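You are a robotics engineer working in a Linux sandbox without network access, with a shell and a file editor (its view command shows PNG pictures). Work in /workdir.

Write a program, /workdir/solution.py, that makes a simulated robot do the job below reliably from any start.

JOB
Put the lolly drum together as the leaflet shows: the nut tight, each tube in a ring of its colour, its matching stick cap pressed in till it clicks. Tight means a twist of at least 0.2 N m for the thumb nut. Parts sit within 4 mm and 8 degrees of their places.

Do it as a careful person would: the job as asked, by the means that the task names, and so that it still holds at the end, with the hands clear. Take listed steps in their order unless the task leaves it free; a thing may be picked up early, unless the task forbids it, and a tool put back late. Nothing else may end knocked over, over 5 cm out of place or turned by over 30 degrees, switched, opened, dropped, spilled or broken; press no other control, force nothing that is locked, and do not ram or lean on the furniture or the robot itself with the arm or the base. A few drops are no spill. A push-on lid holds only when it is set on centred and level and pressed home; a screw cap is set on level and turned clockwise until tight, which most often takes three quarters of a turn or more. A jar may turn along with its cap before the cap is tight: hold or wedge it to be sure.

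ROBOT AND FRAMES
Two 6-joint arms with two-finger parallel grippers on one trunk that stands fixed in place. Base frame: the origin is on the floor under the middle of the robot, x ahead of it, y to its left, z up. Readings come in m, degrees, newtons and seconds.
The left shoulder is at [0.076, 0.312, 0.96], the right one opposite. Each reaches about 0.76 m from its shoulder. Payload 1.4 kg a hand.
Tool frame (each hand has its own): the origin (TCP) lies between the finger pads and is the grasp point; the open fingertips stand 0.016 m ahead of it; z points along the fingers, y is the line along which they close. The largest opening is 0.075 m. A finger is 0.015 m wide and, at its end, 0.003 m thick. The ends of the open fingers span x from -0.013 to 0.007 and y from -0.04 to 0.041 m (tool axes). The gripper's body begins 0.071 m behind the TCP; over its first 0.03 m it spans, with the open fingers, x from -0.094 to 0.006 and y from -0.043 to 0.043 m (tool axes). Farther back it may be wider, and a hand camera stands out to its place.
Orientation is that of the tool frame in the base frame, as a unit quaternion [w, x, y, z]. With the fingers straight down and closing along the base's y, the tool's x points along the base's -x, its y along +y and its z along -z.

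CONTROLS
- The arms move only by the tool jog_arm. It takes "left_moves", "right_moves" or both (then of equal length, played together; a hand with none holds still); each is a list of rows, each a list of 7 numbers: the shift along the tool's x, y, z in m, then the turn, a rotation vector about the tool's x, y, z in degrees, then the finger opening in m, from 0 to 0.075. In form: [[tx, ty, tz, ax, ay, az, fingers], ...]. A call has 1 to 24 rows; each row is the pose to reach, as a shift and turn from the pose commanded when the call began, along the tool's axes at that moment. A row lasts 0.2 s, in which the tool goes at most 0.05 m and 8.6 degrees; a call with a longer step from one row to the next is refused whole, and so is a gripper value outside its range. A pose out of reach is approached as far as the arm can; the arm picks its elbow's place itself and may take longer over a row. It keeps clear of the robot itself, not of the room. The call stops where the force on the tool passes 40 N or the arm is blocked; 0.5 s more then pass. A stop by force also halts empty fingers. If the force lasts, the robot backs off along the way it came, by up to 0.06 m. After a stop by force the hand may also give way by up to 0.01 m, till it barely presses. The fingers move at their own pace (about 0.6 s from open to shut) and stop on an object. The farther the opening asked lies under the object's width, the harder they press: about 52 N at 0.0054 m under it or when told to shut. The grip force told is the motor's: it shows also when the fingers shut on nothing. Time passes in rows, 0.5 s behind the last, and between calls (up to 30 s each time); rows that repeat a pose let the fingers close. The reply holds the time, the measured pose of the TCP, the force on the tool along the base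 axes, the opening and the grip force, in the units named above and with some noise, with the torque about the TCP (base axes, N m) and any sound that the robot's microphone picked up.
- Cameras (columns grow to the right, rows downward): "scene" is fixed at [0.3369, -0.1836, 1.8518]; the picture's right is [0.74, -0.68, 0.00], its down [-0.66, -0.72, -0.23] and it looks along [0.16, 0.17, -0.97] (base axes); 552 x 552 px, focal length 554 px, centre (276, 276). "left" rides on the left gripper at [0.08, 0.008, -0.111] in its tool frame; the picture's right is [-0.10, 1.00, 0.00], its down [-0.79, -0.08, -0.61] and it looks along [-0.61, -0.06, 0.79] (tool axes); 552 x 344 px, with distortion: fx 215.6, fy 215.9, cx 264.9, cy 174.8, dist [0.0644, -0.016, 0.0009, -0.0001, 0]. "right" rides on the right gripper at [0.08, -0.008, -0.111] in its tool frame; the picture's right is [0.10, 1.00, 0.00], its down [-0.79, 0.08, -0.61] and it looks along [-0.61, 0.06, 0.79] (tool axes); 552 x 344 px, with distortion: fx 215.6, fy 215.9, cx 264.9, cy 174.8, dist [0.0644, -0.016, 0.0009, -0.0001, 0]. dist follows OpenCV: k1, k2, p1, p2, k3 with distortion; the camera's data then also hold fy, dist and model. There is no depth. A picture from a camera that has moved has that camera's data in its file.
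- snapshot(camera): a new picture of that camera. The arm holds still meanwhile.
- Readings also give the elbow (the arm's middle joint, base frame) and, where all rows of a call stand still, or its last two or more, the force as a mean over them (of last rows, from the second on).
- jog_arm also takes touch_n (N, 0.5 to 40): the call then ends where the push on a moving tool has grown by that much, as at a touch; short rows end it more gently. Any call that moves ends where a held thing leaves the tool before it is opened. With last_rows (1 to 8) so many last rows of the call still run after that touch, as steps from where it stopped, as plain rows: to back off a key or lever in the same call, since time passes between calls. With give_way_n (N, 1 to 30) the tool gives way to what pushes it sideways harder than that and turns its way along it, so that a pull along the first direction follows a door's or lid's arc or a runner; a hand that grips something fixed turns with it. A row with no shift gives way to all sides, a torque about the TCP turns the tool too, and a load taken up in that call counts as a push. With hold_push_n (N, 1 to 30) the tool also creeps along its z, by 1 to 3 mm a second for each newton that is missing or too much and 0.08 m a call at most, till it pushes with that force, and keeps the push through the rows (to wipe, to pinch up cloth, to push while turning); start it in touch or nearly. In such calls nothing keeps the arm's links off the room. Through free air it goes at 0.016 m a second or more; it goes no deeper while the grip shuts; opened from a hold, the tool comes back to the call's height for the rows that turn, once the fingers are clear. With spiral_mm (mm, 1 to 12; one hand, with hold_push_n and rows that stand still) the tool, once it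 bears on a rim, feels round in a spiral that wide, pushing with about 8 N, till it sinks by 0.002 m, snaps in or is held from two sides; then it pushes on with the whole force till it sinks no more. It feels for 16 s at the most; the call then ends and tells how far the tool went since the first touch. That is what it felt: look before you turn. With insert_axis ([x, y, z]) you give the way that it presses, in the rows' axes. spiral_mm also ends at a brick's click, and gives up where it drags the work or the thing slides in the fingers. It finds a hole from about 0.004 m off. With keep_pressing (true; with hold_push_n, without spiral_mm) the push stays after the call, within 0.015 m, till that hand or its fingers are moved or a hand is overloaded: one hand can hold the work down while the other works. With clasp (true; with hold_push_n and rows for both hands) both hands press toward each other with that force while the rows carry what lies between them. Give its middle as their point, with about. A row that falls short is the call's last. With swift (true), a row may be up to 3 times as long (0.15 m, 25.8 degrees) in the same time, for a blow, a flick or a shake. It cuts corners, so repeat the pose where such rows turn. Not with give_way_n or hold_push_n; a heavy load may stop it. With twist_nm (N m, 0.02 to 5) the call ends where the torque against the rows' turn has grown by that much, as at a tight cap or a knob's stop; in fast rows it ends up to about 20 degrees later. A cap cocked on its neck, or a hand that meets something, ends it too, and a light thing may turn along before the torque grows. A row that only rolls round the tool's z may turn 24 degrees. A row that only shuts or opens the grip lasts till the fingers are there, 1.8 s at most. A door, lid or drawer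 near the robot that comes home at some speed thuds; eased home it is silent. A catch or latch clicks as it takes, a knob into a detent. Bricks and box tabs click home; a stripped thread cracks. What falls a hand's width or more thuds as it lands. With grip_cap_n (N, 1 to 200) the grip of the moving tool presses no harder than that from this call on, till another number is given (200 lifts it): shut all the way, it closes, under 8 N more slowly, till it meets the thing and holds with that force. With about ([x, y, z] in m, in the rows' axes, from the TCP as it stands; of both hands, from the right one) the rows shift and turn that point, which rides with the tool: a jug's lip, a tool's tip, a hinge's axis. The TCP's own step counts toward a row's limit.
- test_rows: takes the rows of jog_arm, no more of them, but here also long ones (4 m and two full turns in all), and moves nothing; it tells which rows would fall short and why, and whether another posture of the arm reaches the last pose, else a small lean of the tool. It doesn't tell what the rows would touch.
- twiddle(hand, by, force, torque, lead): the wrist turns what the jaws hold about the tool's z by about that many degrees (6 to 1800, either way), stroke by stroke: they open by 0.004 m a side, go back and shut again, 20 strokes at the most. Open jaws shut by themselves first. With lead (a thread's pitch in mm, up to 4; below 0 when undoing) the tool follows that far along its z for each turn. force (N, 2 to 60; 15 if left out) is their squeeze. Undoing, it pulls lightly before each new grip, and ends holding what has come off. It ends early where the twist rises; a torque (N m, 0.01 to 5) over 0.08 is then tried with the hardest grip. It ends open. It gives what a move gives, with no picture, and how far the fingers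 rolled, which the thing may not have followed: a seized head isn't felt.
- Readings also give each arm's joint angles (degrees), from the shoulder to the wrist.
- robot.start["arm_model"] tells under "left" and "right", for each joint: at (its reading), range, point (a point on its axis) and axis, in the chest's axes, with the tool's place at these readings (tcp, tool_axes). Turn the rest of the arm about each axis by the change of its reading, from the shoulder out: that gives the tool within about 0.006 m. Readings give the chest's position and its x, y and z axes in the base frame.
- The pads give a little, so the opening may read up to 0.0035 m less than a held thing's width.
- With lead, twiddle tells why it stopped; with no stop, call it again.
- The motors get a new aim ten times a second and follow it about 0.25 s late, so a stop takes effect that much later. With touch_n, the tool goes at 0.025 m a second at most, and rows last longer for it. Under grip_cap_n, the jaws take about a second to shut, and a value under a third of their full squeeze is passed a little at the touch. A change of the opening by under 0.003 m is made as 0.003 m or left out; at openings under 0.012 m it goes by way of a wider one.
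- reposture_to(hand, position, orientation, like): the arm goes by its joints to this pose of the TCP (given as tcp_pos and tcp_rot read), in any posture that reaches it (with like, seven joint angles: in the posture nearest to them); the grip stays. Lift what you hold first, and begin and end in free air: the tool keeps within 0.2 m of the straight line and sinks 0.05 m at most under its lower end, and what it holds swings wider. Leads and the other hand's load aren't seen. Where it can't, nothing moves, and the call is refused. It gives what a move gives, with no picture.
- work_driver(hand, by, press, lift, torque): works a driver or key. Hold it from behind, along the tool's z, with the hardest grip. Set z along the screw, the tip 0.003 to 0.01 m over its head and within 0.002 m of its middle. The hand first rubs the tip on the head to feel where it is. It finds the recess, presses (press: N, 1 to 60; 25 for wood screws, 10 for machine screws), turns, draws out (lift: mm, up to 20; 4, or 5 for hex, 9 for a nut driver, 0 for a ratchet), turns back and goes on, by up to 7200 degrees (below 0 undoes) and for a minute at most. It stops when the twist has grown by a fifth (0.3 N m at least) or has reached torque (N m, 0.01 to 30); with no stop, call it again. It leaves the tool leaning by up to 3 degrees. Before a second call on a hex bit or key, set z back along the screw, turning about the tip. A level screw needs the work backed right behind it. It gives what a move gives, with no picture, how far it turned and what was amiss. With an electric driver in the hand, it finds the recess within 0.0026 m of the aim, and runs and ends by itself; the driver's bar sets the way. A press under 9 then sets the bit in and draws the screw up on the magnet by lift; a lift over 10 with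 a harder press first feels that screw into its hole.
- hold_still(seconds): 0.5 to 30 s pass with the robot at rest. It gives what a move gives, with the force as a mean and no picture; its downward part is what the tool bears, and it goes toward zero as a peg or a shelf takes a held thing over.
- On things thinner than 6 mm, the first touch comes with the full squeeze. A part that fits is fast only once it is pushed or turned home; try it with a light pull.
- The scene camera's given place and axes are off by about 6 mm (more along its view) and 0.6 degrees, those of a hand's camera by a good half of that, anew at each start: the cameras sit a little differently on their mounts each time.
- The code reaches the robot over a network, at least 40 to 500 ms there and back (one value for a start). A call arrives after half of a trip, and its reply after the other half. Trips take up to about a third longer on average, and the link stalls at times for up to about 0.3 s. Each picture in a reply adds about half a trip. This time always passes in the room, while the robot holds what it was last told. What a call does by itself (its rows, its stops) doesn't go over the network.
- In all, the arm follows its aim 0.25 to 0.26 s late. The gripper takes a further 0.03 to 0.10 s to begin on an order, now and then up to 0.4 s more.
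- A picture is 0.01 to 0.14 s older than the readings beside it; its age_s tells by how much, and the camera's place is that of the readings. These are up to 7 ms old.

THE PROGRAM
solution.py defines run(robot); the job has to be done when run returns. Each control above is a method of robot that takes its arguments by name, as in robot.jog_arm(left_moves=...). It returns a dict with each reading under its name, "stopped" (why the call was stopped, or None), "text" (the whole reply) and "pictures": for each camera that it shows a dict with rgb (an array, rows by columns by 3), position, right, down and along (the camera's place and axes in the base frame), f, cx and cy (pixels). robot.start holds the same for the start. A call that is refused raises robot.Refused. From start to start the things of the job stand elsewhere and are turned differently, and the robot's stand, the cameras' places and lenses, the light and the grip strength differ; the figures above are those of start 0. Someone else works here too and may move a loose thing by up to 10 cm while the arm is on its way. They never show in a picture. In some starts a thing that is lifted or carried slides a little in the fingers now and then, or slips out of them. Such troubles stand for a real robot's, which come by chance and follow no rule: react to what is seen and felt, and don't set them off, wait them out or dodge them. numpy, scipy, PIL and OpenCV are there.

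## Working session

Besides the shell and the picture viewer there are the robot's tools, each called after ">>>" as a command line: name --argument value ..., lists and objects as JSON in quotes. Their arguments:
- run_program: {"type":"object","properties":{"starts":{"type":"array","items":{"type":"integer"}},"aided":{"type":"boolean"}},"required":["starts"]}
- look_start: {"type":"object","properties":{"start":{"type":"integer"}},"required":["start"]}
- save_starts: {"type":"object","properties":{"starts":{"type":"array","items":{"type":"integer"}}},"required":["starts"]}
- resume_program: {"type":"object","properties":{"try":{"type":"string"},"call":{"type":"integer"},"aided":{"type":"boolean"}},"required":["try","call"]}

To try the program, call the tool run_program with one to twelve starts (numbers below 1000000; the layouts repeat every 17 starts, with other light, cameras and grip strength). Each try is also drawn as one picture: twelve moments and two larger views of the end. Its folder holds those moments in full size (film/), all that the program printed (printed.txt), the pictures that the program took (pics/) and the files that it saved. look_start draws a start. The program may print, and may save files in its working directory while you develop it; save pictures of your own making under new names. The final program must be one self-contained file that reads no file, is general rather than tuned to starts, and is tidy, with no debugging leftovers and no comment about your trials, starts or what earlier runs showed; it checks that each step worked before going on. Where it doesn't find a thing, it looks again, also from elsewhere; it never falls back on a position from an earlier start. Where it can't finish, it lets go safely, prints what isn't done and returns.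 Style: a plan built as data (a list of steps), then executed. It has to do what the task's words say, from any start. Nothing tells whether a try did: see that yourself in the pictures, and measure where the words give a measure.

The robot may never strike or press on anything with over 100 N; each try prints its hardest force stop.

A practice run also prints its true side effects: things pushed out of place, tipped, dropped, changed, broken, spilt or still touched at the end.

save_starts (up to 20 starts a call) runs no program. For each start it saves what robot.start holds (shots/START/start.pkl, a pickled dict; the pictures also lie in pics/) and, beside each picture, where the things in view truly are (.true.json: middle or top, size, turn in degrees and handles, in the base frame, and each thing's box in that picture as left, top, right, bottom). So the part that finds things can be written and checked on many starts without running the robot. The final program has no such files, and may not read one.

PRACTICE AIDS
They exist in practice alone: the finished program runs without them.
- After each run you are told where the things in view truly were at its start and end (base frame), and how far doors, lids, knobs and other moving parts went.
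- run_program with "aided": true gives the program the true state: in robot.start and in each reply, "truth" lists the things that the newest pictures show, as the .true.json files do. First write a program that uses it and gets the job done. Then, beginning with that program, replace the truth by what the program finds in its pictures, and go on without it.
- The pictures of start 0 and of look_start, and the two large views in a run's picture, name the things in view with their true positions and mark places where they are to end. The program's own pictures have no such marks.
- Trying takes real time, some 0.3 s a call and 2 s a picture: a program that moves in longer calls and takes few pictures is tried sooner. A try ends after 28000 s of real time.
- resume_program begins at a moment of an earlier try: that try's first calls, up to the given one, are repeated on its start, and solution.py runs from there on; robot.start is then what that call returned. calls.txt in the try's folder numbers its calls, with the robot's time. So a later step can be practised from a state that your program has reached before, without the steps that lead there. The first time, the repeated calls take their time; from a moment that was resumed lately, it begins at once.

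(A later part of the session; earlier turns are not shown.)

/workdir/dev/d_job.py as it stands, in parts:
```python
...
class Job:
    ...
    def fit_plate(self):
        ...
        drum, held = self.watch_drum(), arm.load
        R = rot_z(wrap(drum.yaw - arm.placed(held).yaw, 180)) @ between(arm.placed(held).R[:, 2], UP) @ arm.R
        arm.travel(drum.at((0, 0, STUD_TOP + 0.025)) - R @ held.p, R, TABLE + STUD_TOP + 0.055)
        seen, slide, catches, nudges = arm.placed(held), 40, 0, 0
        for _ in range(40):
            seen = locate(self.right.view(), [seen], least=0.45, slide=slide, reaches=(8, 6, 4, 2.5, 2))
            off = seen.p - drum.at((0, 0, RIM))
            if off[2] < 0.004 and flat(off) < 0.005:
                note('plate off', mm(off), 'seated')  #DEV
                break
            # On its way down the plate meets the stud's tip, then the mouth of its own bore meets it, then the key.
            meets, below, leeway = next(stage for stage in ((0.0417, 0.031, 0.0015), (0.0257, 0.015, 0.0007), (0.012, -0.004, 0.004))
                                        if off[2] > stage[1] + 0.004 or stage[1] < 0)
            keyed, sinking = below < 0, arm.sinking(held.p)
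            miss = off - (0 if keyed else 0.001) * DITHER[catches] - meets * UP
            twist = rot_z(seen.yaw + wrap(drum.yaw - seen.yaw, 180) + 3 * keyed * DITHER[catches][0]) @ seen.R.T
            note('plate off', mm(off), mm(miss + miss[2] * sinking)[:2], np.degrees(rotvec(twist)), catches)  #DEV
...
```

>>> run_program --starts '[11,12,13,14,15,16,17,18]' --aided true

```text
start 11: the program ran to its end; ended at 110 s after 67 calls; force stops 0; side effects: lolly nut is still touched; picture: runs/018_start11/film.png
truly, at the start (base frame, m): lolly drum middle [0.599, 0.051, 0.787], turned -85.0 degrees; drum plate middle [0.671, 0.319, 0.734], turned -98.0 degrees; red lolly tube middle [0.559, -0.161, 0.774], turned -76.0 degrees; green lolly tube middle [0.497, -0.177, 0.774], turned -76.0 degrees; orange lolly tube middle [0.575, -0.223, 0.774], turned -76.0 degrees; red lolly tube middle [0.529, -0.301, 0.774], turned -76.0 degrees; green lolly tube middle [0.591, -0.285, 0.774], turned -76.0 degrees; orange lolly tube middle [0.513, -0.239, 0.774], turned -76.0 degrees; thumb nut middle [0.434, 0.046, 0.728], turned -113.0 degrees; red stick cap middle [0.42, 0.21, 0.771], turned -91.0 degrees; green stick cap middle [0.476, 0.209, 0.771], turned -91.0 degrees; orange stick cap middle [0.423, 0.318, 0.771], turned -91.0 degrees; red stick cap middle [0.477, 0.263, 0.771], turned -91.0 degrees; green stick cap middle [0.421, 0.264, 0.771], turned -91.0 degrees; orange stick cap middle [0.479, 0.317, 0.771], turned -91.0 degrees; stick holder middle [0.449, 0.264, 0.747], turned -91.0 degrees
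truly, at the end (base frame, m): lolly drum middle [0.486, -0.004, 0.787], turned -90.0 degrees; drum plate middle [0.485, -0.005, 0.826], turned -88.0 degrees; red lolly tube middle [0.559, -0.161, 0.774], turned -76.0 degrees; green lolly tube middle [0.497, -0.177, 0.774], turned -76.0 degrees; orange lolly tube middle [0.575, -0.223, 0.774], turned -76.0 degrees; red lolly tube middle [0.529, -0.301, 0.774], turned -76.0 degrees; green lolly tube middle [0.591, -0.285, 0.774], turned -76.0 degrees; orange lolly tube middle [0.513, -0.239, 0.774], turned -76.0 degrees; thumb nut middle [0.451, 0.443, 0.974], turned -82.0 degrees; red stick cap middle [0.42, 0.21, 0.771], turned -91.0 degrees; green stick cap middle [0.476, 0.209, 0.771], turned -91.0 degrees; orange stick cap middle [0.423, 0.318, 0.771], turned -91.0 degrees; red stick cap middle [0.477, 0.263, 0.771], turned -91.0 degrees; green stick cap middle [0.421, 0.264, 0.771], turned -91.0 degrees; orange stick cap middle [0.479, 0.317, 0.771], turned -91.0 degrees; stick holder middle [0.449, 0.264, 0.747], turned -91.0 degrees
4 start_nut the left arm cannot reach
4 start_nut the left arm cannot reach
4 start_nut the left arm cannot reach

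start 12: the program ran to its end; ended at 158 s after 97 calls; force stops 0; side effects: lolly nut is still touched; picture: runs/018_start12/film.png
truly, at the start (base frame, m): lolly drum middle [0.61, 0.057, 0.787], turned -84.0 degrees; drum plate middle [0.66, 0.314, 0.734], turned -102.0 degrees; red lolly tube middle [0.511, -0.136, 0.774], turned -66.0 degrees; green lolly tube middle [0.452, -0.162, 0.774], turned -66.0 degrees; orange lolly tube middle [0.537, -0.194, 0.774], turned -66.0 degrees; red lolly tube middle [0.504, -0.278, 0.774], turned -66.0 degrees; green lolly tube middle [0.563, -0.252, 0.774], turned -66.0 degrees; orange lolly tube middle [0.478, -0.22, 0.774], turned -66.0 degrees; thumb nut middle [0.469, 0.002, 0.728], turned -93.0 degrees; red stick cap middle [0.446, 0.222, 0.771], turned -83.0 degrees; green stick cap middle [0.502, 0.229, 0.771], turned -83.0 degrees; orange stick cap middle [0.433, 0.329, 0.771], turned -83.0 degrees; red stick cap middle [0.495, 0.282, 0.771], turned -83.0 degrees; green stick cap middle [0.439, 0.275, 0.771], turned -83.0 degrees; orange stick cap middle [0.488, 0.336, 0.771], turned -83.0 degrees; stick holder middle [0.467, 0.279, 0.747], turned -83.0 degrees
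truly, at the end (base frame, m): lolly drum middle [0.5, 0.04, 0.787], turned -83.0 degrees; drum plate middle [0.5, 0.04, 0.826], turned -83.0 degrees; red lolly tube middle [0.511, -0.136, 0.774], turned -66.0 degrees; green lolly tube middle [0.452, -0.162, 0.774], turned -66.0 degrees; orange lolly tube middle [0.537, -0.194, 0.774], turned -66.0 degrees; red lolly tube middle [0.504, -0.278, 0.774], turned -66.0 degrees; green lolly tube middle [0.563, -0.252, 0.774], turned -66.0 degrees; orange lolly tube middle [0.478, -0.22, 0.774], turned -66.0 degrees; thumb nut middle [0.455, 0.446, 0.979], turned -5.0 degrees; red stick cap middle [0.446, 0.222, 0.771], turned -83.0 degrees; green stick cap middle [0.502, 0.229, 0.771], turned -83.0 degrees; orange stick cap middle [0.433, 0.329, 0.771], turned -83.0 degrees; red stick cap middle [0.495, 0.282, 0.771], turned -83.0 degrees; green stick cap middle [0.439, 0.275, 0.771], turned -83.0 degrees; orange stick cap middle [0.488, 0.336, 0.771], turned -83.0 degrees; stick holder middle [0.467, 0.279, 0.747], turned -83.0 degrees
1 fit_plate the part did not come up with the hand
4 start_nut the left arm cannot reach
4 start_nut the left arm cannot reach
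4 start_nut the left arm cannot reach

start 13: the program ran to its end; ended at 109 s after 65 calls; force stops 0; side effects: lolly nut is still touched; picture: runs/018_start13/film.png
truly, at the start (base frame, m): lolly drum middle [0.594, 0.057, 0.787], turned -90.0 degrees; drum plate middle [0.669, 0.297, 0.734], turned -95.0 degrees; red lolly tube middle [0.527, -0.165, 0.774], turned -104.0 degrees; green lolly tube middle [0.465, -0.149, 0.774], turned -104.0 degrees; orange lolly tube middle [0.511, -0.227, 0.774], turned -104.0 degrees; red lolly tube middle [0.433, -0.273, 0.774], turned -104.0 degrees; green lolly tube middle [0.495, -0.289, 0.774], turned -104.0 degrees; orange lolly tube middle [0.449, -0.211, 0.774], turned -104.0 degrees; thumb nut middle [0.443, -0.041, 0.728], turned -95.0 degrees; red stick cap middle [0.448, 0.249, 0.771], turned -94.0 degrees; green stick cap middle [0.504, 0.245, 0.771], turned -94.0 degrees; orange stick cap middle [0.456, 0.357, 0.771], turned -94.0 degrees; red stick cap middle [0.508, 0.299, 0.771], turned -94.0 degrees; green stick cap middle [0.452, 0.303, 0.771], turned -94.0 degrees; orange stick cap middle [0.512, 0.353, 0.771], turned -94.0 degrees; tube holder middle [0.48, -0.219, 0.74], turned -104.0 degrees
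truly, at the end (base frame, m): lolly drum middle [0.482, 0.005, 0.787], turned -92.0 degrees; drum plate middle [0.481, 0.005, 0.826], turned -91.0 degrees; red lolly tube middle [0.527, -0.165, 0.774], turned -104.0 degrees; green lolly tube middle [0.465, -0.149, 0.774], turned -104.0 degrees; orange lolly tube middle [0.511, -0.227, 0.774], turned -104.0 degrees; red lolly tube middle [0.433, -0.273, 0.774], turned -104.0 degrees; green lolly tube middle [0.495, -0.289, 0.774], turned -104.0 degrees; orange lolly tube middle [0.449, -0.211, 0.774], turned -104.0 degrees; thumb nut middle [0.45, 0.44, 0.973], turned -24.0 degrees; red stick cap middle [0.448, 0.249, 0.771], turned -94.0 degrees; green stick cap middle [0.504, 0.245, 0.771], turned -94.0 degrees; orange stick cap middle [0.456, 0.357, 0.771], turned -94.0 degrees; red stick cap middle [0.508, 0.299, 0.771], turned -94.0 degrees; green stick cap middle [0.452, 0.303, 0.771], turned -94.0 degrees; orange stick cap middle [0.512, 0.353, 0.771], turned -94.0 degrees; stick holder middle [0.48, 0.301, 0.747], turned -94.0 degrees
4 start_nut the left arm cannot reach
4 start_nut the left arm cannot reach
4 start_nut the left arm cannot reach

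start 14: the program ran to its end; ended at 100 s after 68 calls; force stops 0; side effects: lolly nut is still touched; picture: runs/018_start14/film.png
truly, at the start (base frame, m): lolly drum middle [0.602, 0.047, 0.787], turned -79.0 degrees; drum plate middle [0.656, 0.281, 0.734], turned -92.0 degrees; red lolly tube middle [0.535, -0.121, 0.774], turned -94.0 degrees; green lolly tube middle [0.471, -0.117, 0.774], turned -94.0 degrees; orange lolly tube middle [0.531, -0.185, 0.774], turned -94.0 degrees; red lolly tube middle [0.463, -0.245, 0.774], turned -94.0 degrees; green lolly tube middle [0.527, -0.249, 0.774], turned -94.0 degrees; orange lolly tube middle [0.467, -0.181, 0.774], turned -94.0 degrees; thumb nut middle [0.429, -0.029, 0.728], turned -85.0 degrees; red stick cap middle [0.441, 0.247, 0.771], turned -99.0 degrees; green stick cap middle [0.496, 0.239, 0.771], turned -99.0 degrees; orange stick cap middle [0.457, 0.354, 0.771], turned -99.0 degrees; red stick cap middle [0.504, 0.292, 0.771], turned -99.0 degrees; green stick cap middle [0.449, 0.301, 0.771], turned -99.0 degrees; orange stick cap middle [0.512, 0.346, 0.771], turned -99.0 degrees; stick holder middle [0.476, 0.297, 0.747], turned -99.0 degrees
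truly, at the end (base frame, m): lolly drum middle [0.492, 0.036, 0.787], turned -80.0 degrees; drum plate middle [0.493, 0.036, 0.826], turned -81.0 degrees; red lolly tube middle [0.535, -0.121, 0.774], turned -94.0 degrees; green lolly tube middle [0.471, -0.117, 0.774], turned -94.0 degrees; orange lolly tube middle [0.531, -0.185, 0.774], turned -94.0 degrees; red lolly tube middle [0.463, -0.245, 0.774], turned -94.0 degrees; green lolly tube middle [0.527, -0.249, 0.774], turned -94.0 degrees; orange lolly tube middle [0.467, -0.181, 0.774], turned -94.0 degrees; thumb nut middle [0.45, 0.438, 0.976], turned 4.0 degrees; red stick cap middle [0.441, 0.247, 0.771], turned -99.0 degrees; green stick cap middle [0.496, 0.239, 0.771], turned -99.0 degrees; orange stick cap middle [0.457, 0.354, 0.771], turned -99.0 degrees; red stick cap middle [0.504, 0.292, 0.771], turned -99.0 degrees; green stick cap middle [0.449, 0.301, 0.771], turned -99.0 degrees; orange stick cap middle [0.512, 0.346, 0.771], turned -99.0 degrees; stick holder middle [0.476, 0.297, 0.747], turned -99.0 degrees
4 start_nut the left arm cannot reach
4 start_nut the left arm cannot reach
4 start_nut the left arm cannot reach

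start 15: the program ran to its end; ended at 777 s after 401 calls; force stops 0; side effects: lolly stick is still touched; picture: runs/018_start15/film.png
truly, at the start (base frame, m): lolly drum middle [0.591, 0.039, 0.787], turned -91.0 degrees; drum plate middle [0.673, 0.268, 0.734], turned -97.0 degrees; red lolly tube middle [0.576, -0.195, 0.774], turned -120.0 degrees; green lolly tube middle [0.521, -0.163, 0.774], turned -120.0 degrees; orange lolly tube middle [0.544, -0.251, 0.774], turned -120.0 degrees; red lolly tube middle [0.457, -0.274, 0.774], turned -120.0 degrees; green lolly tube middle [0.512, -0.306, 0.774], turned -120.0 degrees; orange lolly tube middle [0.489, -0.219, 0.774], turned -120.0 degrees; thumb nut middle [0.458, 0.038, 0.728], turned -89.0 degrees; red stick cap middle [0.453, 0.255, 0.771], turned -87.0 degrees; green stick cap middle [0.509, 0.258, 0.771], turned -87.0 degrees; orange stick cap middle [0.447, 0.363, 0.771], turned -87.0 degrees; red stick cap middle [0.506, 0.312, 0.771], turned -87.0 degrees; green stick cap middle [0.45, 0.309, 0.771], turned -87.0 degrees; orange stick cap middle [0.503, 0.366, 0.771], turned -87.0 degrees; stick holder middle [0.478, 0.311, 0.747], turned -87.0 degrees
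truly, at the end (base frame, m): lolly drum middle [0.486, -0.006, 0.787], turned -95.0 degrees; drum plate middle [0.486, -0.005, 0.826], turned -93.0 degrees; red lolly tube middle [0.484, -0.072, 0.792], turned -110.0 degrees; green lolly tube middle [0.431, 0.031, 0.792], turned -95.0 degrees; orange lolly tube middle [0.428, -0.035, 0.792], turned -90.0 degrees; red lolly tube middle [0.489, 0.061, 0.792], turned -83.0 degrees; green lolly tube middle [0.542, -0.04, 0.792], turned -114.0 degrees; orange lolly tube middle [0.546, 0.025, 0.792], turned -105.0 degrees; thumb nut middle [0.486, -0.006, 0.848], turned -134.0 degrees; red stick cap middle [0.453, 0.255, 0.771], turned -87.0 degrees; green stick cap middle [0.509, 0.258, 0.771], turned -87.0 degrees; orange stick cap middle [0.447, 0.363, 0.771], turned -87.0 degrees; red stick cap middle [0.506, 0.312, 0.771], turned -87.0 degrees; green stick cap middle [0.452, 0.437, 0.952], turned -59.0 degrees; orange stick cap middle [0.503, 0.366, 0.771], turned -87.0 degrees; stick holder middle [0.478, 0.311, 0.747], turned -87.0 degrees
12 press_cap a thing is not where it was expected
12 press_cap a thing is not where it was expected
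12 press_cap a thing is not where it was expected

start 16: the program ran to its end; ended at 115 s after 70 calls; force stops 0; side effects: lolly nut is still touched; picture: runs/018_start16/film.png
truly, at the start (base frame, m): lolly drum middle [0.597, 0.048, 0.787], turned -96.0 degrees; drum plate middle [0.634, 0.328, 0.734], turned -90.0 degrees; red lolly tube middle [0.498, -0.154, 0.774], turned -91.0 degrees; green lolly tube middle [0.434, -0.153, 0.774], turned -91.0 degrees; orange lolly tube middle [0.497, -0.218, 0.774], turned -91.0 degrees; red lolly tube middle [0.432, -0.281, 0.774], turned -91.0 degrees; green lolly tube middle [0.496, -0.282, 0.774], turned -91.0 degrees; orange lolly tube middle [0.433, -0.217, 0.774], turned -91.0 degrees; thumb nut middle [0.446, -0.031, 0.728], turned -110.0 degrees; red stick cap middle [0.43, 0.215, 0.771], turned -93.0 degrees; green stick cap middle [0.486, 0.212, 0.771], turned -93.0 degrees; orange stick cap middle [0.435, 0.323, 0.771], turned -93.0 degrees; red stick cap middle [0.489, 0.266, 0.771], turned -93.0 degrees; green stick cap middle [0.433, 0.269, 0.771], turned -93.0 degrees; orange stick cap middle [0.491, 0.32, 0.771], turned -93.0 degrees; stick holder middle [0.461, 0.268, 0.747], turned -93.0 degrees
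truly, at the end (base frame, m): lolly drum middle [0.483, 0.001, 0.787], turned -93.0 degrees; drum plate middle [0.482, 0.0, 0.826], turned -93.0 degrees; red lolly tube middle [0.498, -0.154, 0.774], turned -91.0 degrees; green lolly tube middle [0.434, -0.153, 0.774], turned -91.0 degrees; orange lolly tube middle [0.497, -0.218, 0.774], turned -91.0 degrees; red lolly tube middle [0.432, -0.281, 0.774], turned -91.0 degrees; green lolly tube middle [0.496, -0.282, 0.774], turned -91.0 degrees; orange lolly tube middle [0.433, -0.217, 0.774], turned -91.0 degrees; thumb nut middle [0.451, 0.444, 0.982], turned -38.0 degrees; red stick cap middle [0.43, 0.215, 0.771], turned -93.0 degrees; green stick cap middle [0.486, 0.212, 0.771], turned -93.0 degrees; orange stick cap middle [0.435, 0.323, 0.771], turned -93.0 degrees; red stick cap middle [0.489, 0.266, 0.771], turned -93.0 degrees; green stick cap middle [0.433, 0.269, 0.771], turned -93.0 degrees; orange stick cap middle [0.491, 0.32, 0.771], turned -93.0 degrees; stick holder middle [0.461, 0.268, 0.747], turned -93.0 degrees
4 start_nut the left arm cannot reach
4 start_nut the left arm cannot reach
4 start_nut the left arm cannot reach

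start 17: the program ran to its end; ended at 135 s after 73 calls; force stops 0; side effects: lolly nut is still touched; picture: runs/018_start17/film.png
truly, at the start (base frame, m): lolly drum middle [0.617, 0.057, 0.787], turned -85.0 degrees; drum plate middle [0.658, 0.321, 0.734], turned -99.0 degrees; red lolly tube middle [0.501, -0.102, 0.774], turned -83.0 degrees; green lolly tube middle [0.438, -0.11, 0.774], turned -83.0 degrees; orange lolly tube middle [0.509, -0.166, 0.774], turned -83.0 degrees; red lolly tube middle [0.452, -0.237, 0.774], turned -83.0 degrees; green lolly tube middle [0.516, -0.23, 0.774], turned -83.0 degrees; orange lolly tube middle [0.445, -0.173, 0.774], turned -83.0 degrees; thumb nut middle [0.446, 0.043, 0.728], turned -113.0 degrees; red stick cap middle [0.449, 0.217, 0.771], turned -84.0 degrees; green stick cap middle [0.505, 0.223, 0.771], turned -84.0 degrees; orange stick cap middle [0.438, 0.324, 0.771], turned -84.0 degrees; red stick cap middle [0.499, 0.277, 0.771], turned -84.0 degrees; green stick cap middle [0.443, 0.271, 0.771], turned -84.0 degrees; orange stick cap middle [0.493, 0.33, 0.771], turned -84.0 degrees; stick holder middle [0.471, 0.274, 0.747], turned -84.0 degrees
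truly, at the end (base frame, m): lolly drum middle [0.491, 0.041, 0.787], turned -78.0 degrees; drum plate middle [0.491, 0.041, 0.826], turned -80.0 degrees; red lolly tube middle [0.501, -0.102, 0.774], turned -83.0 degrees; green lolly tube middle [0.438, -0.11, 0.774], turned -83.0 degrees; orange lolly tube middle [0.509, -0.166, 0.774], turned -83.0 degrees; red lolly tube middle [0.452, -0.237, 0.774], turned -83.0 degrees; green lolly tube middle [0.516, -0.23, 0.774], turned -83.0 degrees; orange lolly tube middle [0.445, -0.173, 0.774], turned -83.0 degrees; thumb nut middle [0.448, 0.435, 0.973], turned -26.0 degrees; red stick cap middle [0.449, 0.217, 0.771], turned -84.0 degrees; green stick cap middle [0.505, 0.223, 0.771], turned -84.0 degrees; orange stick cap middle [0.438, 0.324, 0.771], turned -84.0 degrees; red stick cap middle [0.499, 0.277, 0.771], turned -84.0 degrees; green stick cap middle [0.443, 0.271, 0.771], turned -84.0 degrees; orange stick cap middle [0.493, 0.33, 0.771], turned -84.0 degrees; stick holder middle [0.471, 0.274, 0.747], turned -84.0 degrees
4 start_nut the left arm cannot reach
4 start_nut the left arm cannot reach
4 start_nut the left arm cannot reach

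start 18: the program ran to its end; ended at 125 s after 75 calls; force stops 0; side effects: lolly nut is still touched; picture: runs/018_start18/film.png
truly, at the start (base frame, m): lolly drum middle [0.618, 0.05, 0.787], turned -102.0 degrees; drum plate middle [0.675, 0.307, 0.734], turned -85.0 degrees; red lolly tube middle [0.542, -0.152, 0.774], turned -110.0 degrees; green lolly tube middle [0.482, -0.13, 0.774], turned -110.0 degrees; orange lolly tube middle [0.52, -0.212, 0.774], turned -110.0 degrees; red lolly tube middle [0.438, -0.25, 0.774], turned -110.0 degrees; green lolly tube middle [0.498, -0.272, 0.774], turned -110.0 degrees; orange lolly tube middle [0.46, -0.19, 0.774], turned -110.0 degrees; thumb nut middle [0.465, -0.016, 0.728], turned -66.0 degrees; red stick cap middle [0.458, 0.214, 0.771], turned -76.0 degrees; green stick cap middle [0.513, 0.227, 0.771], turned -76.0 degrees; orange stick cap middle [0.432, 0.319, 0.771], turned -76.0 degrees; red stick cap middle [0.499, 0.28, 0.771], turned -76.0 degrees; green stick cap middle [0.445, 0.266, 0.771], turned -76.0 degrees; orange stick cap middle [0.486, 0.332, 0.771], turned -76.0 degrees; stick holder middle [0.472, 0.273, 0.747], turned -76.0 degrees
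truly, at the end (base frame, m): lolly drum middle [0.481, 0.029, 0.787], turned -103.0 degrees; drum plate middle [0.481, 0.028, 0.826], turned -102.0 degrees; red lolly tube middle [0.542, -0.152, 0.774], turned -110.0 degrees; green lolly tube middle [0.482, -0.13, 0.774], turned -110.0 degrees; orange lolly tube middle [0.52, -0.212, 0.774], turned -110.0 degrees; red lolly tube middle [0.438, -0.25, 0.774], turned -110.0 degrees; green lolly tube middle [0.498, -0.272, 0.774], turned -110.0 degrees; orange lolly tube middle [0.46, -0.19, 0.774], turned -110.0 degrees; thumb nut middle [0.45, 0.444, 0.978], turned 4.0 degrees; red stick cap middle [0.458, 0.214, 0.771], turned -76.0 degrees; green stick cap middle [0.513, 0.227, 0.771], turned -76.0 degrees; orange stick cap middle [0.432, 0.319, 0.771], turned -76.0 degrees; red stick cap middle [0.499, 0.28, 0.771], turned -76.0 degrees; green stick cap middle [0.445, 0.266, 0.771], turned -76.0 degrees; orange stick cap middle [0.486, 0.332, 0.771], turned -76.0 degrees; stick holder middle [0.472, 0.273, 0.747], turned -76.0 degrees
4 start_nut the left arm cannot reach
4 start_nut the left arm cannot reach
4 start_nut the left arm cannot reach
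```

```bash
cd /workdir && for s in 11 12 13 14 16 17 18; do echo "== $s"; grep "plate off\|lowered\|STOP\|EXTRA\|pulled\|berth" runs/018_start$s/log.txt | uniq -f2 | sed 's/  */ /g;s/plate off//' | cut -c1-130; done
```

```text
== 11
[15 31s]  [-8. 3.3 69.3] [-11.3 5. ] [-0.4 -0.6 -1.8] 0
[19 36s]  [-0.8 -2.3 47.2] [-1.6 -1.9] [-0.1 0.5 -0.3] 0
[23 39s]  [-1.3 -3.3 45.4] [-1.9 -3. ] [ 0.2 0.3 -0.1] 0
[26 42s]  [ 2.7 0.1 47.7] [1.7 0.5] [ 0. 0.9 -0.2] 0
[27 44s] lowered 18.7 13.2 [ 1.6 -1. -1.4]
[28 44s]  [ 2.4 0.1 34.8] [0.8 0.9] [-0.4 -0.2 -0.1] 0
[33 49s]  [ 0.5 0.1 28.5] [0. 0.3] [-0.1 -0.3 0. ] 0
[34 51s] lowered 15.5 12.1 [-4.8 1.8 -2.2]
[35 51s]  [-0.9 0.8 16.7] [-1.8 1.3] [-0.6 -1.4 -0.2] 0
[36 54s] lowered 22.7 14.1 [ 1.7 -1.4 -1. ]
[37 54s]  [0.4 1.5 2.8] seated
[41 64s] berth [470. -0. 816.5] 45.9
[52 87s] berth [470. -0. 819.6] 45.9
[55 96s] pulled [ 8.2 0.6 -1.5] [11.5 5. 0.6] [ 1.4 -1.6 -1.7]
== 12
[13 26s] STOP stopped in row 6 (left hand): the held thing left the tool; the commanded pose is now the measured one
[34 67s]  [-13.2 2.1 79.9] [-17.7 4.1] [ 0.1 -0.6 -1.2] 0
[39 72s]  [ 0.1 -0.9 44.9] [-0.5 -0.7] [ 0.2 -0.4 -0.1] 0
[40 75s] lowered 15.9 15.1 [-2.5 1.1 -1.9]
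[41 75s]  [-2.3 0.2 29.2] [-3. 0.5] [-0.3 -1.8 -0.3] 0
[49 83s]  [ 0.1 -0.9 30.4] [-0.8 -0.5] [ 0.1 -0.6 -0.2] 0
[57 91s]  [ 0.6 -0.3 30.5] [-0.4 0.1] [0.4 0.3 0.4] 0
[58 93s] lowered 17.5 16.4 [-3.4 2. -2.2]
[59 93s]  [-0.6 0.6 14.7] [-1.2 0.8] [ 0. -0.7 0.3] 0
[60 95s] lowered 20.7 15.1 [-7.8 2.6 -1.9]
[61 95s]  [ 0.1 0.6 -0.4] seated
[65 105s] berth [470. 40. 806.1] 21.5
[82 136s] berth [470. 40. 827.] 22.1
[85 144s] pulled [6. 7.5 1.8] [12.3 3.7 -2.6] [ 1.4 -2. 0.2]
== 13
[18 33s]  [-5.7 3.5 59.6] [-8.1 4.5] [-0.8 -1. -0.6] 0
[24 39s]  [ 0.9 -0. 46.4] [0.2 0.2] [ 0.1 0. -0.2] 0
[25 41s] lowered 17.4 14.8 [-1.4 0.7 -1.5]
[26 41s]  [-1.7 0.9 32.6] [-2.9 1.4] [-0.4 -1.4 -0.4] 0
[29 44s]  [ 0.7 0. 29.2] [0.1 0.3] [ 0. -0.2 -0. ] 0
[30 47s] lowered 16.2 13.2 [-5.3 2.4 -1.2]
[31 47s]  [-0.3 1.1 17.1] [-1.3 1.5] [-0.5 -1.2 -0.1] 0
[32 50s] lowered 23.1 15.9 [-3.8 1.1 -0.9]
[33 50s]  [0.8 0.7 1.9] seated
[37 59s] berth [470. 5. 822.3] 22.3
[49 85s] berth [470. 5. 817.1] 22.3
[53 95s] pulled [ 6.7 4.1 -1.4] [10.8 6.3 0.4] [ 1.8 -1.3 -1.1]
== 14
[18 30s]  [-7.7 3. 59.3] [-10. 3.9] [-1. -1.4 -0.4] 0
[22 34s]  [-0.5 -0.6 41.6] [-0.5 -0.6] [-0.1 -0.5 0.2] 0
[24 35s]  [ 0.7 -0.1 45. ] [0.2 0.1] [-0. -0.1 -0.3] 0
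[25 37s] lowered 16.0 11.9 [-1.4 0. -2.3]
[26 37s]  [-1.2 0.6 34.4] [-2.6 1.2] [-0.4 -1.2 -0.4] 0
[29 39s]  [ 0.2 -0.9 30.6] [-0.6 -0.6] [-0. -0.4 0.1] 0
[33 42s]  [ 0.7 -0.7 28.4] [ 0.2 -0.5] [-0. -0.1 0.3] 0
[34 44s] lowered 15.4 12.4 [-2.6 1.2 -2. ]
[35 44s]  [-0.7 0.3 17.9] [-1.9 0.7] [-0.5 -0.8 -0. ] 0
[36 47s] lowered 23.9 16.4 [-2.7 1. -1.2]
[37 47s]  [0.2 0.8 2.1] seated
[41 56s] berth [470. 30. 821.3] 21.5
[53 79s] berth [470. 30. 812.] 21.5
[56 88s] pulled [10.4 7.4 6. ] [13.2 3.7 -2.7] [ 1.3 -3.5 0.6]
== 16
[15 30s]  [-8.9 4.1 75.3] [-13. 5.8] [-0.7 -0.3 -0.8] 0
[18 34s]  [-0.2 -2.9 45.3] [-0.8 -2.7] [ 0.3 -0.1 0.2] 0
[22 37s]  [ 0.4 -0.3 44.9] [-0.2 -0. ] [-0.3 0.1 0. ] 0
[23 40s] lowered 15.9 12.5 [ 0.8 0. -1.1]
[24 40s]  [-0.2 0.3 32.9] [-1.6 0.9] [-0.6 -0.7 -0. ] 0
[30 46s]  [ 0.3 0.1 26.9] [0. 0.2] [-0.2 -0. -0.1] 0
[35 51s]  [ 0.8 -0.2 30.2] [-0. 0.2] [-0.1 0.2 -0.2] 0
[36 53s] lowered 17.2 14.4 [ 0.5 0.7 -2.3]
[37 53s]  [-1. 1.1 15.2] [-1.7 1.4] [-0.6 -0.9 -0.1] 0
[38 56s] lowered 21.2 14.1 [-11.2 6. -2.9]
[39 56s]  [0. 0.4 2. ] seated
[43 66s] berth [470. -0. 812.5] 25.1
[55 92s] berth [470. -0. 822.3] 25.1
[58 100s] pulled [ 4.5 6.2 -1.3] [11.4 4.9 -0.5] [ 1.6 -1.6 -0.2]
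== 17
[19 37s]  [-2.9 11.1 63.1] [-5.3 12.1] [-1. -0.4 0.3] 0
[23 42s]  [ 0.7 -1.4 45.6] [ 0.2 -1.1] [ 0.7 -0. 0.4] 0
[24 45s] lowered 16.6 16.6 [-6.8 2.1 -3.1]
[25 45s]  [-1.8 -0. 30.5] [-2.6 0.3] [ 0.2 -1.4 0.2] 0
[30 51s]  [ 0.2 -0.2 28.8] [-0.3 -0. ] [ 0.3 -0.4 0.3] 0
[31 54s] lowered 15.8 12.5 [-2.8 1.7 -2.1]
[32 54s]  [-0.9 0.5 17.6] [-1.9 0.9] [-0.1 -1.1 0.2] 0
[33 57s] lowered 23.6 13.8 [-5. 1.6 -2.3]
[34 57s]  [0.3 1. 4.7] [1.7 0.3] [-0.6 -1.5 -0. ] 1
[38 62s]  [ 0.8 -0.1 16.3] [0. 0.3] [ 0.1 0. -0.1] 1
[39 66s] lowered 22.3 15.6 [-2.9 1.3 -2. ]
[40 66s]  [0.4 0.7 1.3] seated
[44 76s] berth [470. 40. 826.6] 23.3
[58 107s] berth [470. 40. 822.5] 23.7
[61 117s] pulled [7. 8. 3.9] [13.1 4. -3.1] [ 1.5 -2.6 1. ]
== 18
[15 30s]  [-8.9 4.6 65.2] [-12. 5.8] [-0.7 -0.4 -2.3] 0
[18 34s]  [-0.9 -2.8 46.6] [-1.7 -2.5] [ 0. -0.2 0. ] 0
[20 35s]  [ 1.3 -0.7 45.8] [ 0.7 -0.4] [ 0.2 -0. 0. ] 0
[21 38s] lowered 16.8 16.8 [-9.1 2.8 -3.3]
[22 38s]  [-0.8 0.4 28.7] [-1.4 0.6] [-0.4 -1.6 -0.1] 0
[30 47s]  [ 0.7 -0.2 29.6] [0. 0.1] [-0.2 -0.6 0.1] 0
[31 50s] lowered 16.6 6.7 [-11.4 4.5 -1.6]
[32 50s]  [ 0.9 -0.1 23.9] [ 1.3 -0.2] [-0.3 -1. 0. ] 1
[39 57s]  [ 0.4 0.1 29.8] [-0.3 0.4] [-0. -0.3 -0.2] 1
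[40 60s] lowered 16.8 15.5 [-3.1 0.9 -1.5]
[41 60s]  [-0.8 0.9 14.8] [-1.4 1.2] [-0.5 -1.3 -0.3] 0
[42 63s] lowered 20.8 12.3 [-1. 1.1 -1. ]
[43 63s]  [0.3 0.4 2.8] seated
[47 73s] berth [470. 30. 814.5] 22.9
[60 100s] berth [470. 30. 814.2] 22.9
[63 109s] pulled [ 7.3 2.2 -1.3] [11.4 3.6 0.1] [ 1.6 -1.2 -1.2]
```

```bash
cd /workdir && grep -v "fit \|choose\|STATE\|stroke\|nut gap\|in hand" runs/018_start15/log.txt | sed 's/  */ /g' | cut -c1-120 | awk 'NR>22'; tail -32 runs/018_start15/log.txt | grep fit | head -12 | cut -c1-120
```

```text
[53 84s] ===== 2 take_nut 0
[53 84s] berth [470. -0. 823.6] 32.5
[59 95s] shut [ 1.2 0.4 -0.3] 0.0286 [-0.7 -0.1 1.5]
[60 97s] ===== 3 pull_drum 0
[60 97s] berth [470. -0. 823.6] 32.5
[65 111s] berth [470. -0. 822.6] 33.0
[69 119s] hub 0.037
[70 123s] pulled [ 7.9 2.9 -1. ] [10.8 4.7 -0.3] [ 1.7 -1.8 -1.6]
[74 128s] ===== 4 start_nut 0
[80 143s] off False [ 1.2 -1.2 7.4] [ 0.1 -0.4 0. ] T [ 0. 0. 48.] tilt 0
[81 146s] lowered 18.4 13.3 [-2.5 3. 1.3]
[82 146s] off True [-0.1 -0.2 -5.8] [ 0.9 -1. 0. ] T [-1. 1. 35.] tilt 1
[85 151s] ===== 5 tighten_nut 0
[85 151s] sweep [ 79. 34. 29. -101.]
[224 461s] ===== 6 set_tube 0
[232 480s] shut [ 1.2 -0.1 0.5] 0.0322 [2.3 0.1 3.3]
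[238 490s] off False [ 0.8 -1. 4.2] [ 0. -1.5 0. ] T [ 1.2 0. 41. ] tilt 1
[239 493s] lowered 20.2 19.3 [-4.1 -3.2 -1.1]
[240 493s] off True [ -2.8 -1.6 -14.1] [0.2 0.5 0. ] T [ 0.2 0. 22. ] tilt 2
[241 496s] down [-2.6 -2.6 1.5] [2.6 2.1 5. ]
[245 501s] tube sits [-0. -0.2 0.7]
[245 501s] ===== 7 set_tube 0
[251 513s] shut [-0.5 -0.7 0.1] 0.033 [-1. 1.1 3.2]
[260 528s] off False [0.8 1.2 4.6] [-0. 0.5 0. ] T [ 0.5 1.1 42. ] tilt 1
[261 531s] lowered 20.6 18.9 [-9.4 -8.2 -2.2]
[262 531s] off True [ -0.7 -0.5 -13.7] [2.1 2. 0. ] T [ 0.5 0.1 23. ] tilt 2
[263 534s] down [-1.3 -0.5 2.5] [ 0.2 -0.4 0.8]
[267 538s] tube sits [-0.2 -0.1 0.3]
[267 538s] ===== 8 set_tube 0
[273 551s] shut [0.4 0.2 0.2] 0.033 [ 0.8 -0.5 2.6]
[281 565s] off False [-1.2 1. 5.5] [-2.4 0.3 0. ] T [-0.4 0.9 42. ] tilt 1
[282 568s] lowered 21.5 22.3 [-11. -6.5 -2.7]
[283 568s] off True [ -0.9 -0.6 -16.2] [3.1 1.8 0. ] T [ 0.6 -0.1 21. ] tilt 2
[284 571s] down [-1.1 -0.3 1.4] [3.4 2.2 3.4]
[288 576s] tube sits [-0.2 0.3 0.3]
[288 576s] ===== 9 set_tube 0
[295 588s] shut [0.4 0.5 0.6] 0.0323 [-0.4 0.5 0. ]
[301 599s] off False [0.1 1.7 5.6] [-1. 0.7 0. ] T [ 0.4 1.1 42. ] tilt 1
[302 602s] lowered 21.6 20.5 [-2.6 -1.7 -0.3]
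[303 602s] off True [ -1.4 -0.8 -13.9] [1.8 2.2 0. ] T [ 0.4 0.1 22. ] tilt 2
[304 605s] down [-1.1 -1.1 1.4] [1.6 3.1 3.8]
[308 610s] tube sits [-0.3 0.1 0.9]
[308 610s] ===== 10 set_tube 0
[316 624s] shut [-0.2 0.5 0.3] 0.0326 [-7.1 -2.3 -0.3]
[321 633s] off False [1.1 2. 7.3] [-0.7 1. 0. ] T [ 1.5 1.9 45. ] tilt 1
[322 637s] lowered 23.3 20.8 [-1.7 -1.1 -1. ]
[323 637s] off True [ -1.3 -0.1 -13.3] [2.5 2.1 0. ] T [ 0.5 0.9 24. ] tilt 3
[324 639s] down [-1.1 -1.6 1.2] [-1. -1.2 0.9]
[328 644s] tube sits [ 0.1 -0.6 0.5]
[328 644s] ===== 11 set_tube 0
[335 657s] shut [0.6 0.7 1.3] 0.033 [-2.9 0.6 1.6]
[340 666s] off False [0.3 0.6 5.7] [-1.1 -0.4 0. ] T [ 1.8 -0. 42. ] tilt 1
[341 669s] lowered 21.7 20.4 [-3.5 -1.8 -0.6]
[342 669s] off True [ -0.2 0.1 -14.6] [3.9 3.1 0. ] T [ 1.8 -0. 22. ] tilt 3
[343 672s] down [-1.4 -0.8 1.6] [2.1 1.8 2.9]
[347 677s] tube sits [-0.1 -0.1 0.7]
[347 677s] ===== 12 press_cap 0
[354 694s] shut [ 0.8 -0.7 -0.3] 0.0112 [0.7 1.4 1.9]
[359 704s] mouth [-0.3 0.2 -0. ]
[359 704s] off False [0.2 0.2 5.7] [-0.7 0.9 0. ] T [ 1.6 0.9 59. ] tilt 0
[360 707s] lowered 21.7 21.5 [-4.3 3.5 -0.4]
[361 707s] mouth [-0.1 0.1 -0. ]
[361 707s] off True [ -3.4 3. -14.2] [-0.7 1. 0. ] T [-1.4 2.9 39. ] tilt 2
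[363 710s] mouth [-0. 0.1 -0. ]
[363 710s] off False [-0. 0.3 2.8] [-0.5 0.6 0. ] T [ 0.6 0.9 11. ] tilt 1
[364 712s] lowered 8.8 7.5 [-5.1 3.9 -0.1]
[365 712s] TROUBLE a thing is not where it was expected
[366 712s] ===== 12 press_cap 1
[368 719s] survey plate [498. -4. 720.] -91.92847264170491 0.62
[368 719s] survey caps [490. 318. 720.] -86.25858830009864 0.74
[373 729s] mouth [-0.7 0.4 -0.1]
[373 729s] off False [0.9 0.6 8.1] [-0.3 1.5 0. ] T [ 1.6 1.9 61. ] tilt 1
[374 732s] lowered 24.1 27.4 [-5.7 4.6 -0.5]
[375 732s] mouth [-0.4 0.3 -0.1]
[375 732s] off True [ -3. 3.3 -19.7] [0.9 0.6 0. ] T [-0.4 3.9 34. ] tilt 4
[381 740s] mouth [-0.1 0.1 -0. ]
[381 740s] off False [ 1. -0.2 3.5] [0.5 0.2 0. ] T [ 1.6 -0.1 11. ] tilt 0
[382 743s] lowered 9.5 8.6 [-1.2 0.6 1.4]
[383 743s] TROUBLE a thing is not where it was expected
[384 743s] ===== 12 press_cap 2
[386 750s] survey plate [498. -4. 720.] -91.93116478624772 0.62
[386 750s] survey caps [490. 318. 720.] -86.25858830009864 0.74
[390 758s] mouth [-0.7 0.4 -0.1]
[390 758s] off False [ 1.9 -0.5 4.6] [1.2 0. 0. ] T [ 2.6 0.9 57. ] tilt 1
[391 761s] lowered 20.6 18.8 [-2.7 1.4 0.4]
[392 761s] mouth [-0.5 0.3 -0.1]
[392 761s] off True [ -1.5 2. -13.9] [1.1 0.1 0. ] T [ 0.6 1.9 39. ] tilt 2
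[396 767s] mouth [-0.1 -0. -0. ]
[396 767s] off False [ 1.5 -1.2 4.1] [ 0.9 -0.7 0. ] T [ 1.6 -1.1 12. ] tilt 1
[397 769s] lowered 10.1 9.1 [-4.9 2.5 1.2]
[398 769s] TROUBLE a thing is not where it was expected
[388 756s] fit 162 steel 34 seen 200 sup 0.88 moved [-11.7  -5.5   5.8] turn [-0.7  0.6 -1.4]
[388 756s] fit 163 green 4 seen 99 sup 0.88 moved [0.  0.3 0.2] turn [0.1 0.2 0. ]
[390 758s] fit 164 steel 34 seen 213 sup 0.84 moved [-0.8 -0.9  0.3] turn [-0.  -0.   0.1]
[390 758s] fit 165 green 4 seen 91 sup 0.82 moved [-0.3  0.3  0.1] turn [0.1 0.4 0. ]
[390 758s] fit 166 green 3 seen 56 sup 0.92 moved [-0.7  0.4 -0.1] turn [-0.1 -0.1 -0. ]
[392 761s] fit 167 steel 34 seen 274 sup 0.82 moved [-0.5 -0.1  0.1] turn [ 0.5 -0.4  0.8]
[392 761s] fit 168 green 4 seen 75 sup 0.82 moved [-0.   0.5  0.6] turn [0.1 0.3 0. ]
[392 761s] fit 169 green 3 seen 59 sup 0.91 moved [-0.5  0.3 -0.1] turn [-0.1 -0.1 -0. ]
[396 767s] fit 170 steel 34 seen 334 sup 0.74 moved [-0.  -0.6  1. ] turn [ 0.1 -0.4  0.5]
[396 767s] fit 171 green 4 seen 51 sup 0.89 moved [-0.2  0.5  0.1] turn [ 0.2  0.3 -0. ]
[396 767s] fit 172 green 3 seen 29 sup 0.69 moved [-0.1 -0.  -0. ] turn [-0. -0. -0.]
[398 769s] fit 173 steel 34 seen 345 sup 0.70 moved [ 0.1  0.4 -0.8] turn [ 0.2  0.2 -0. ]
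```

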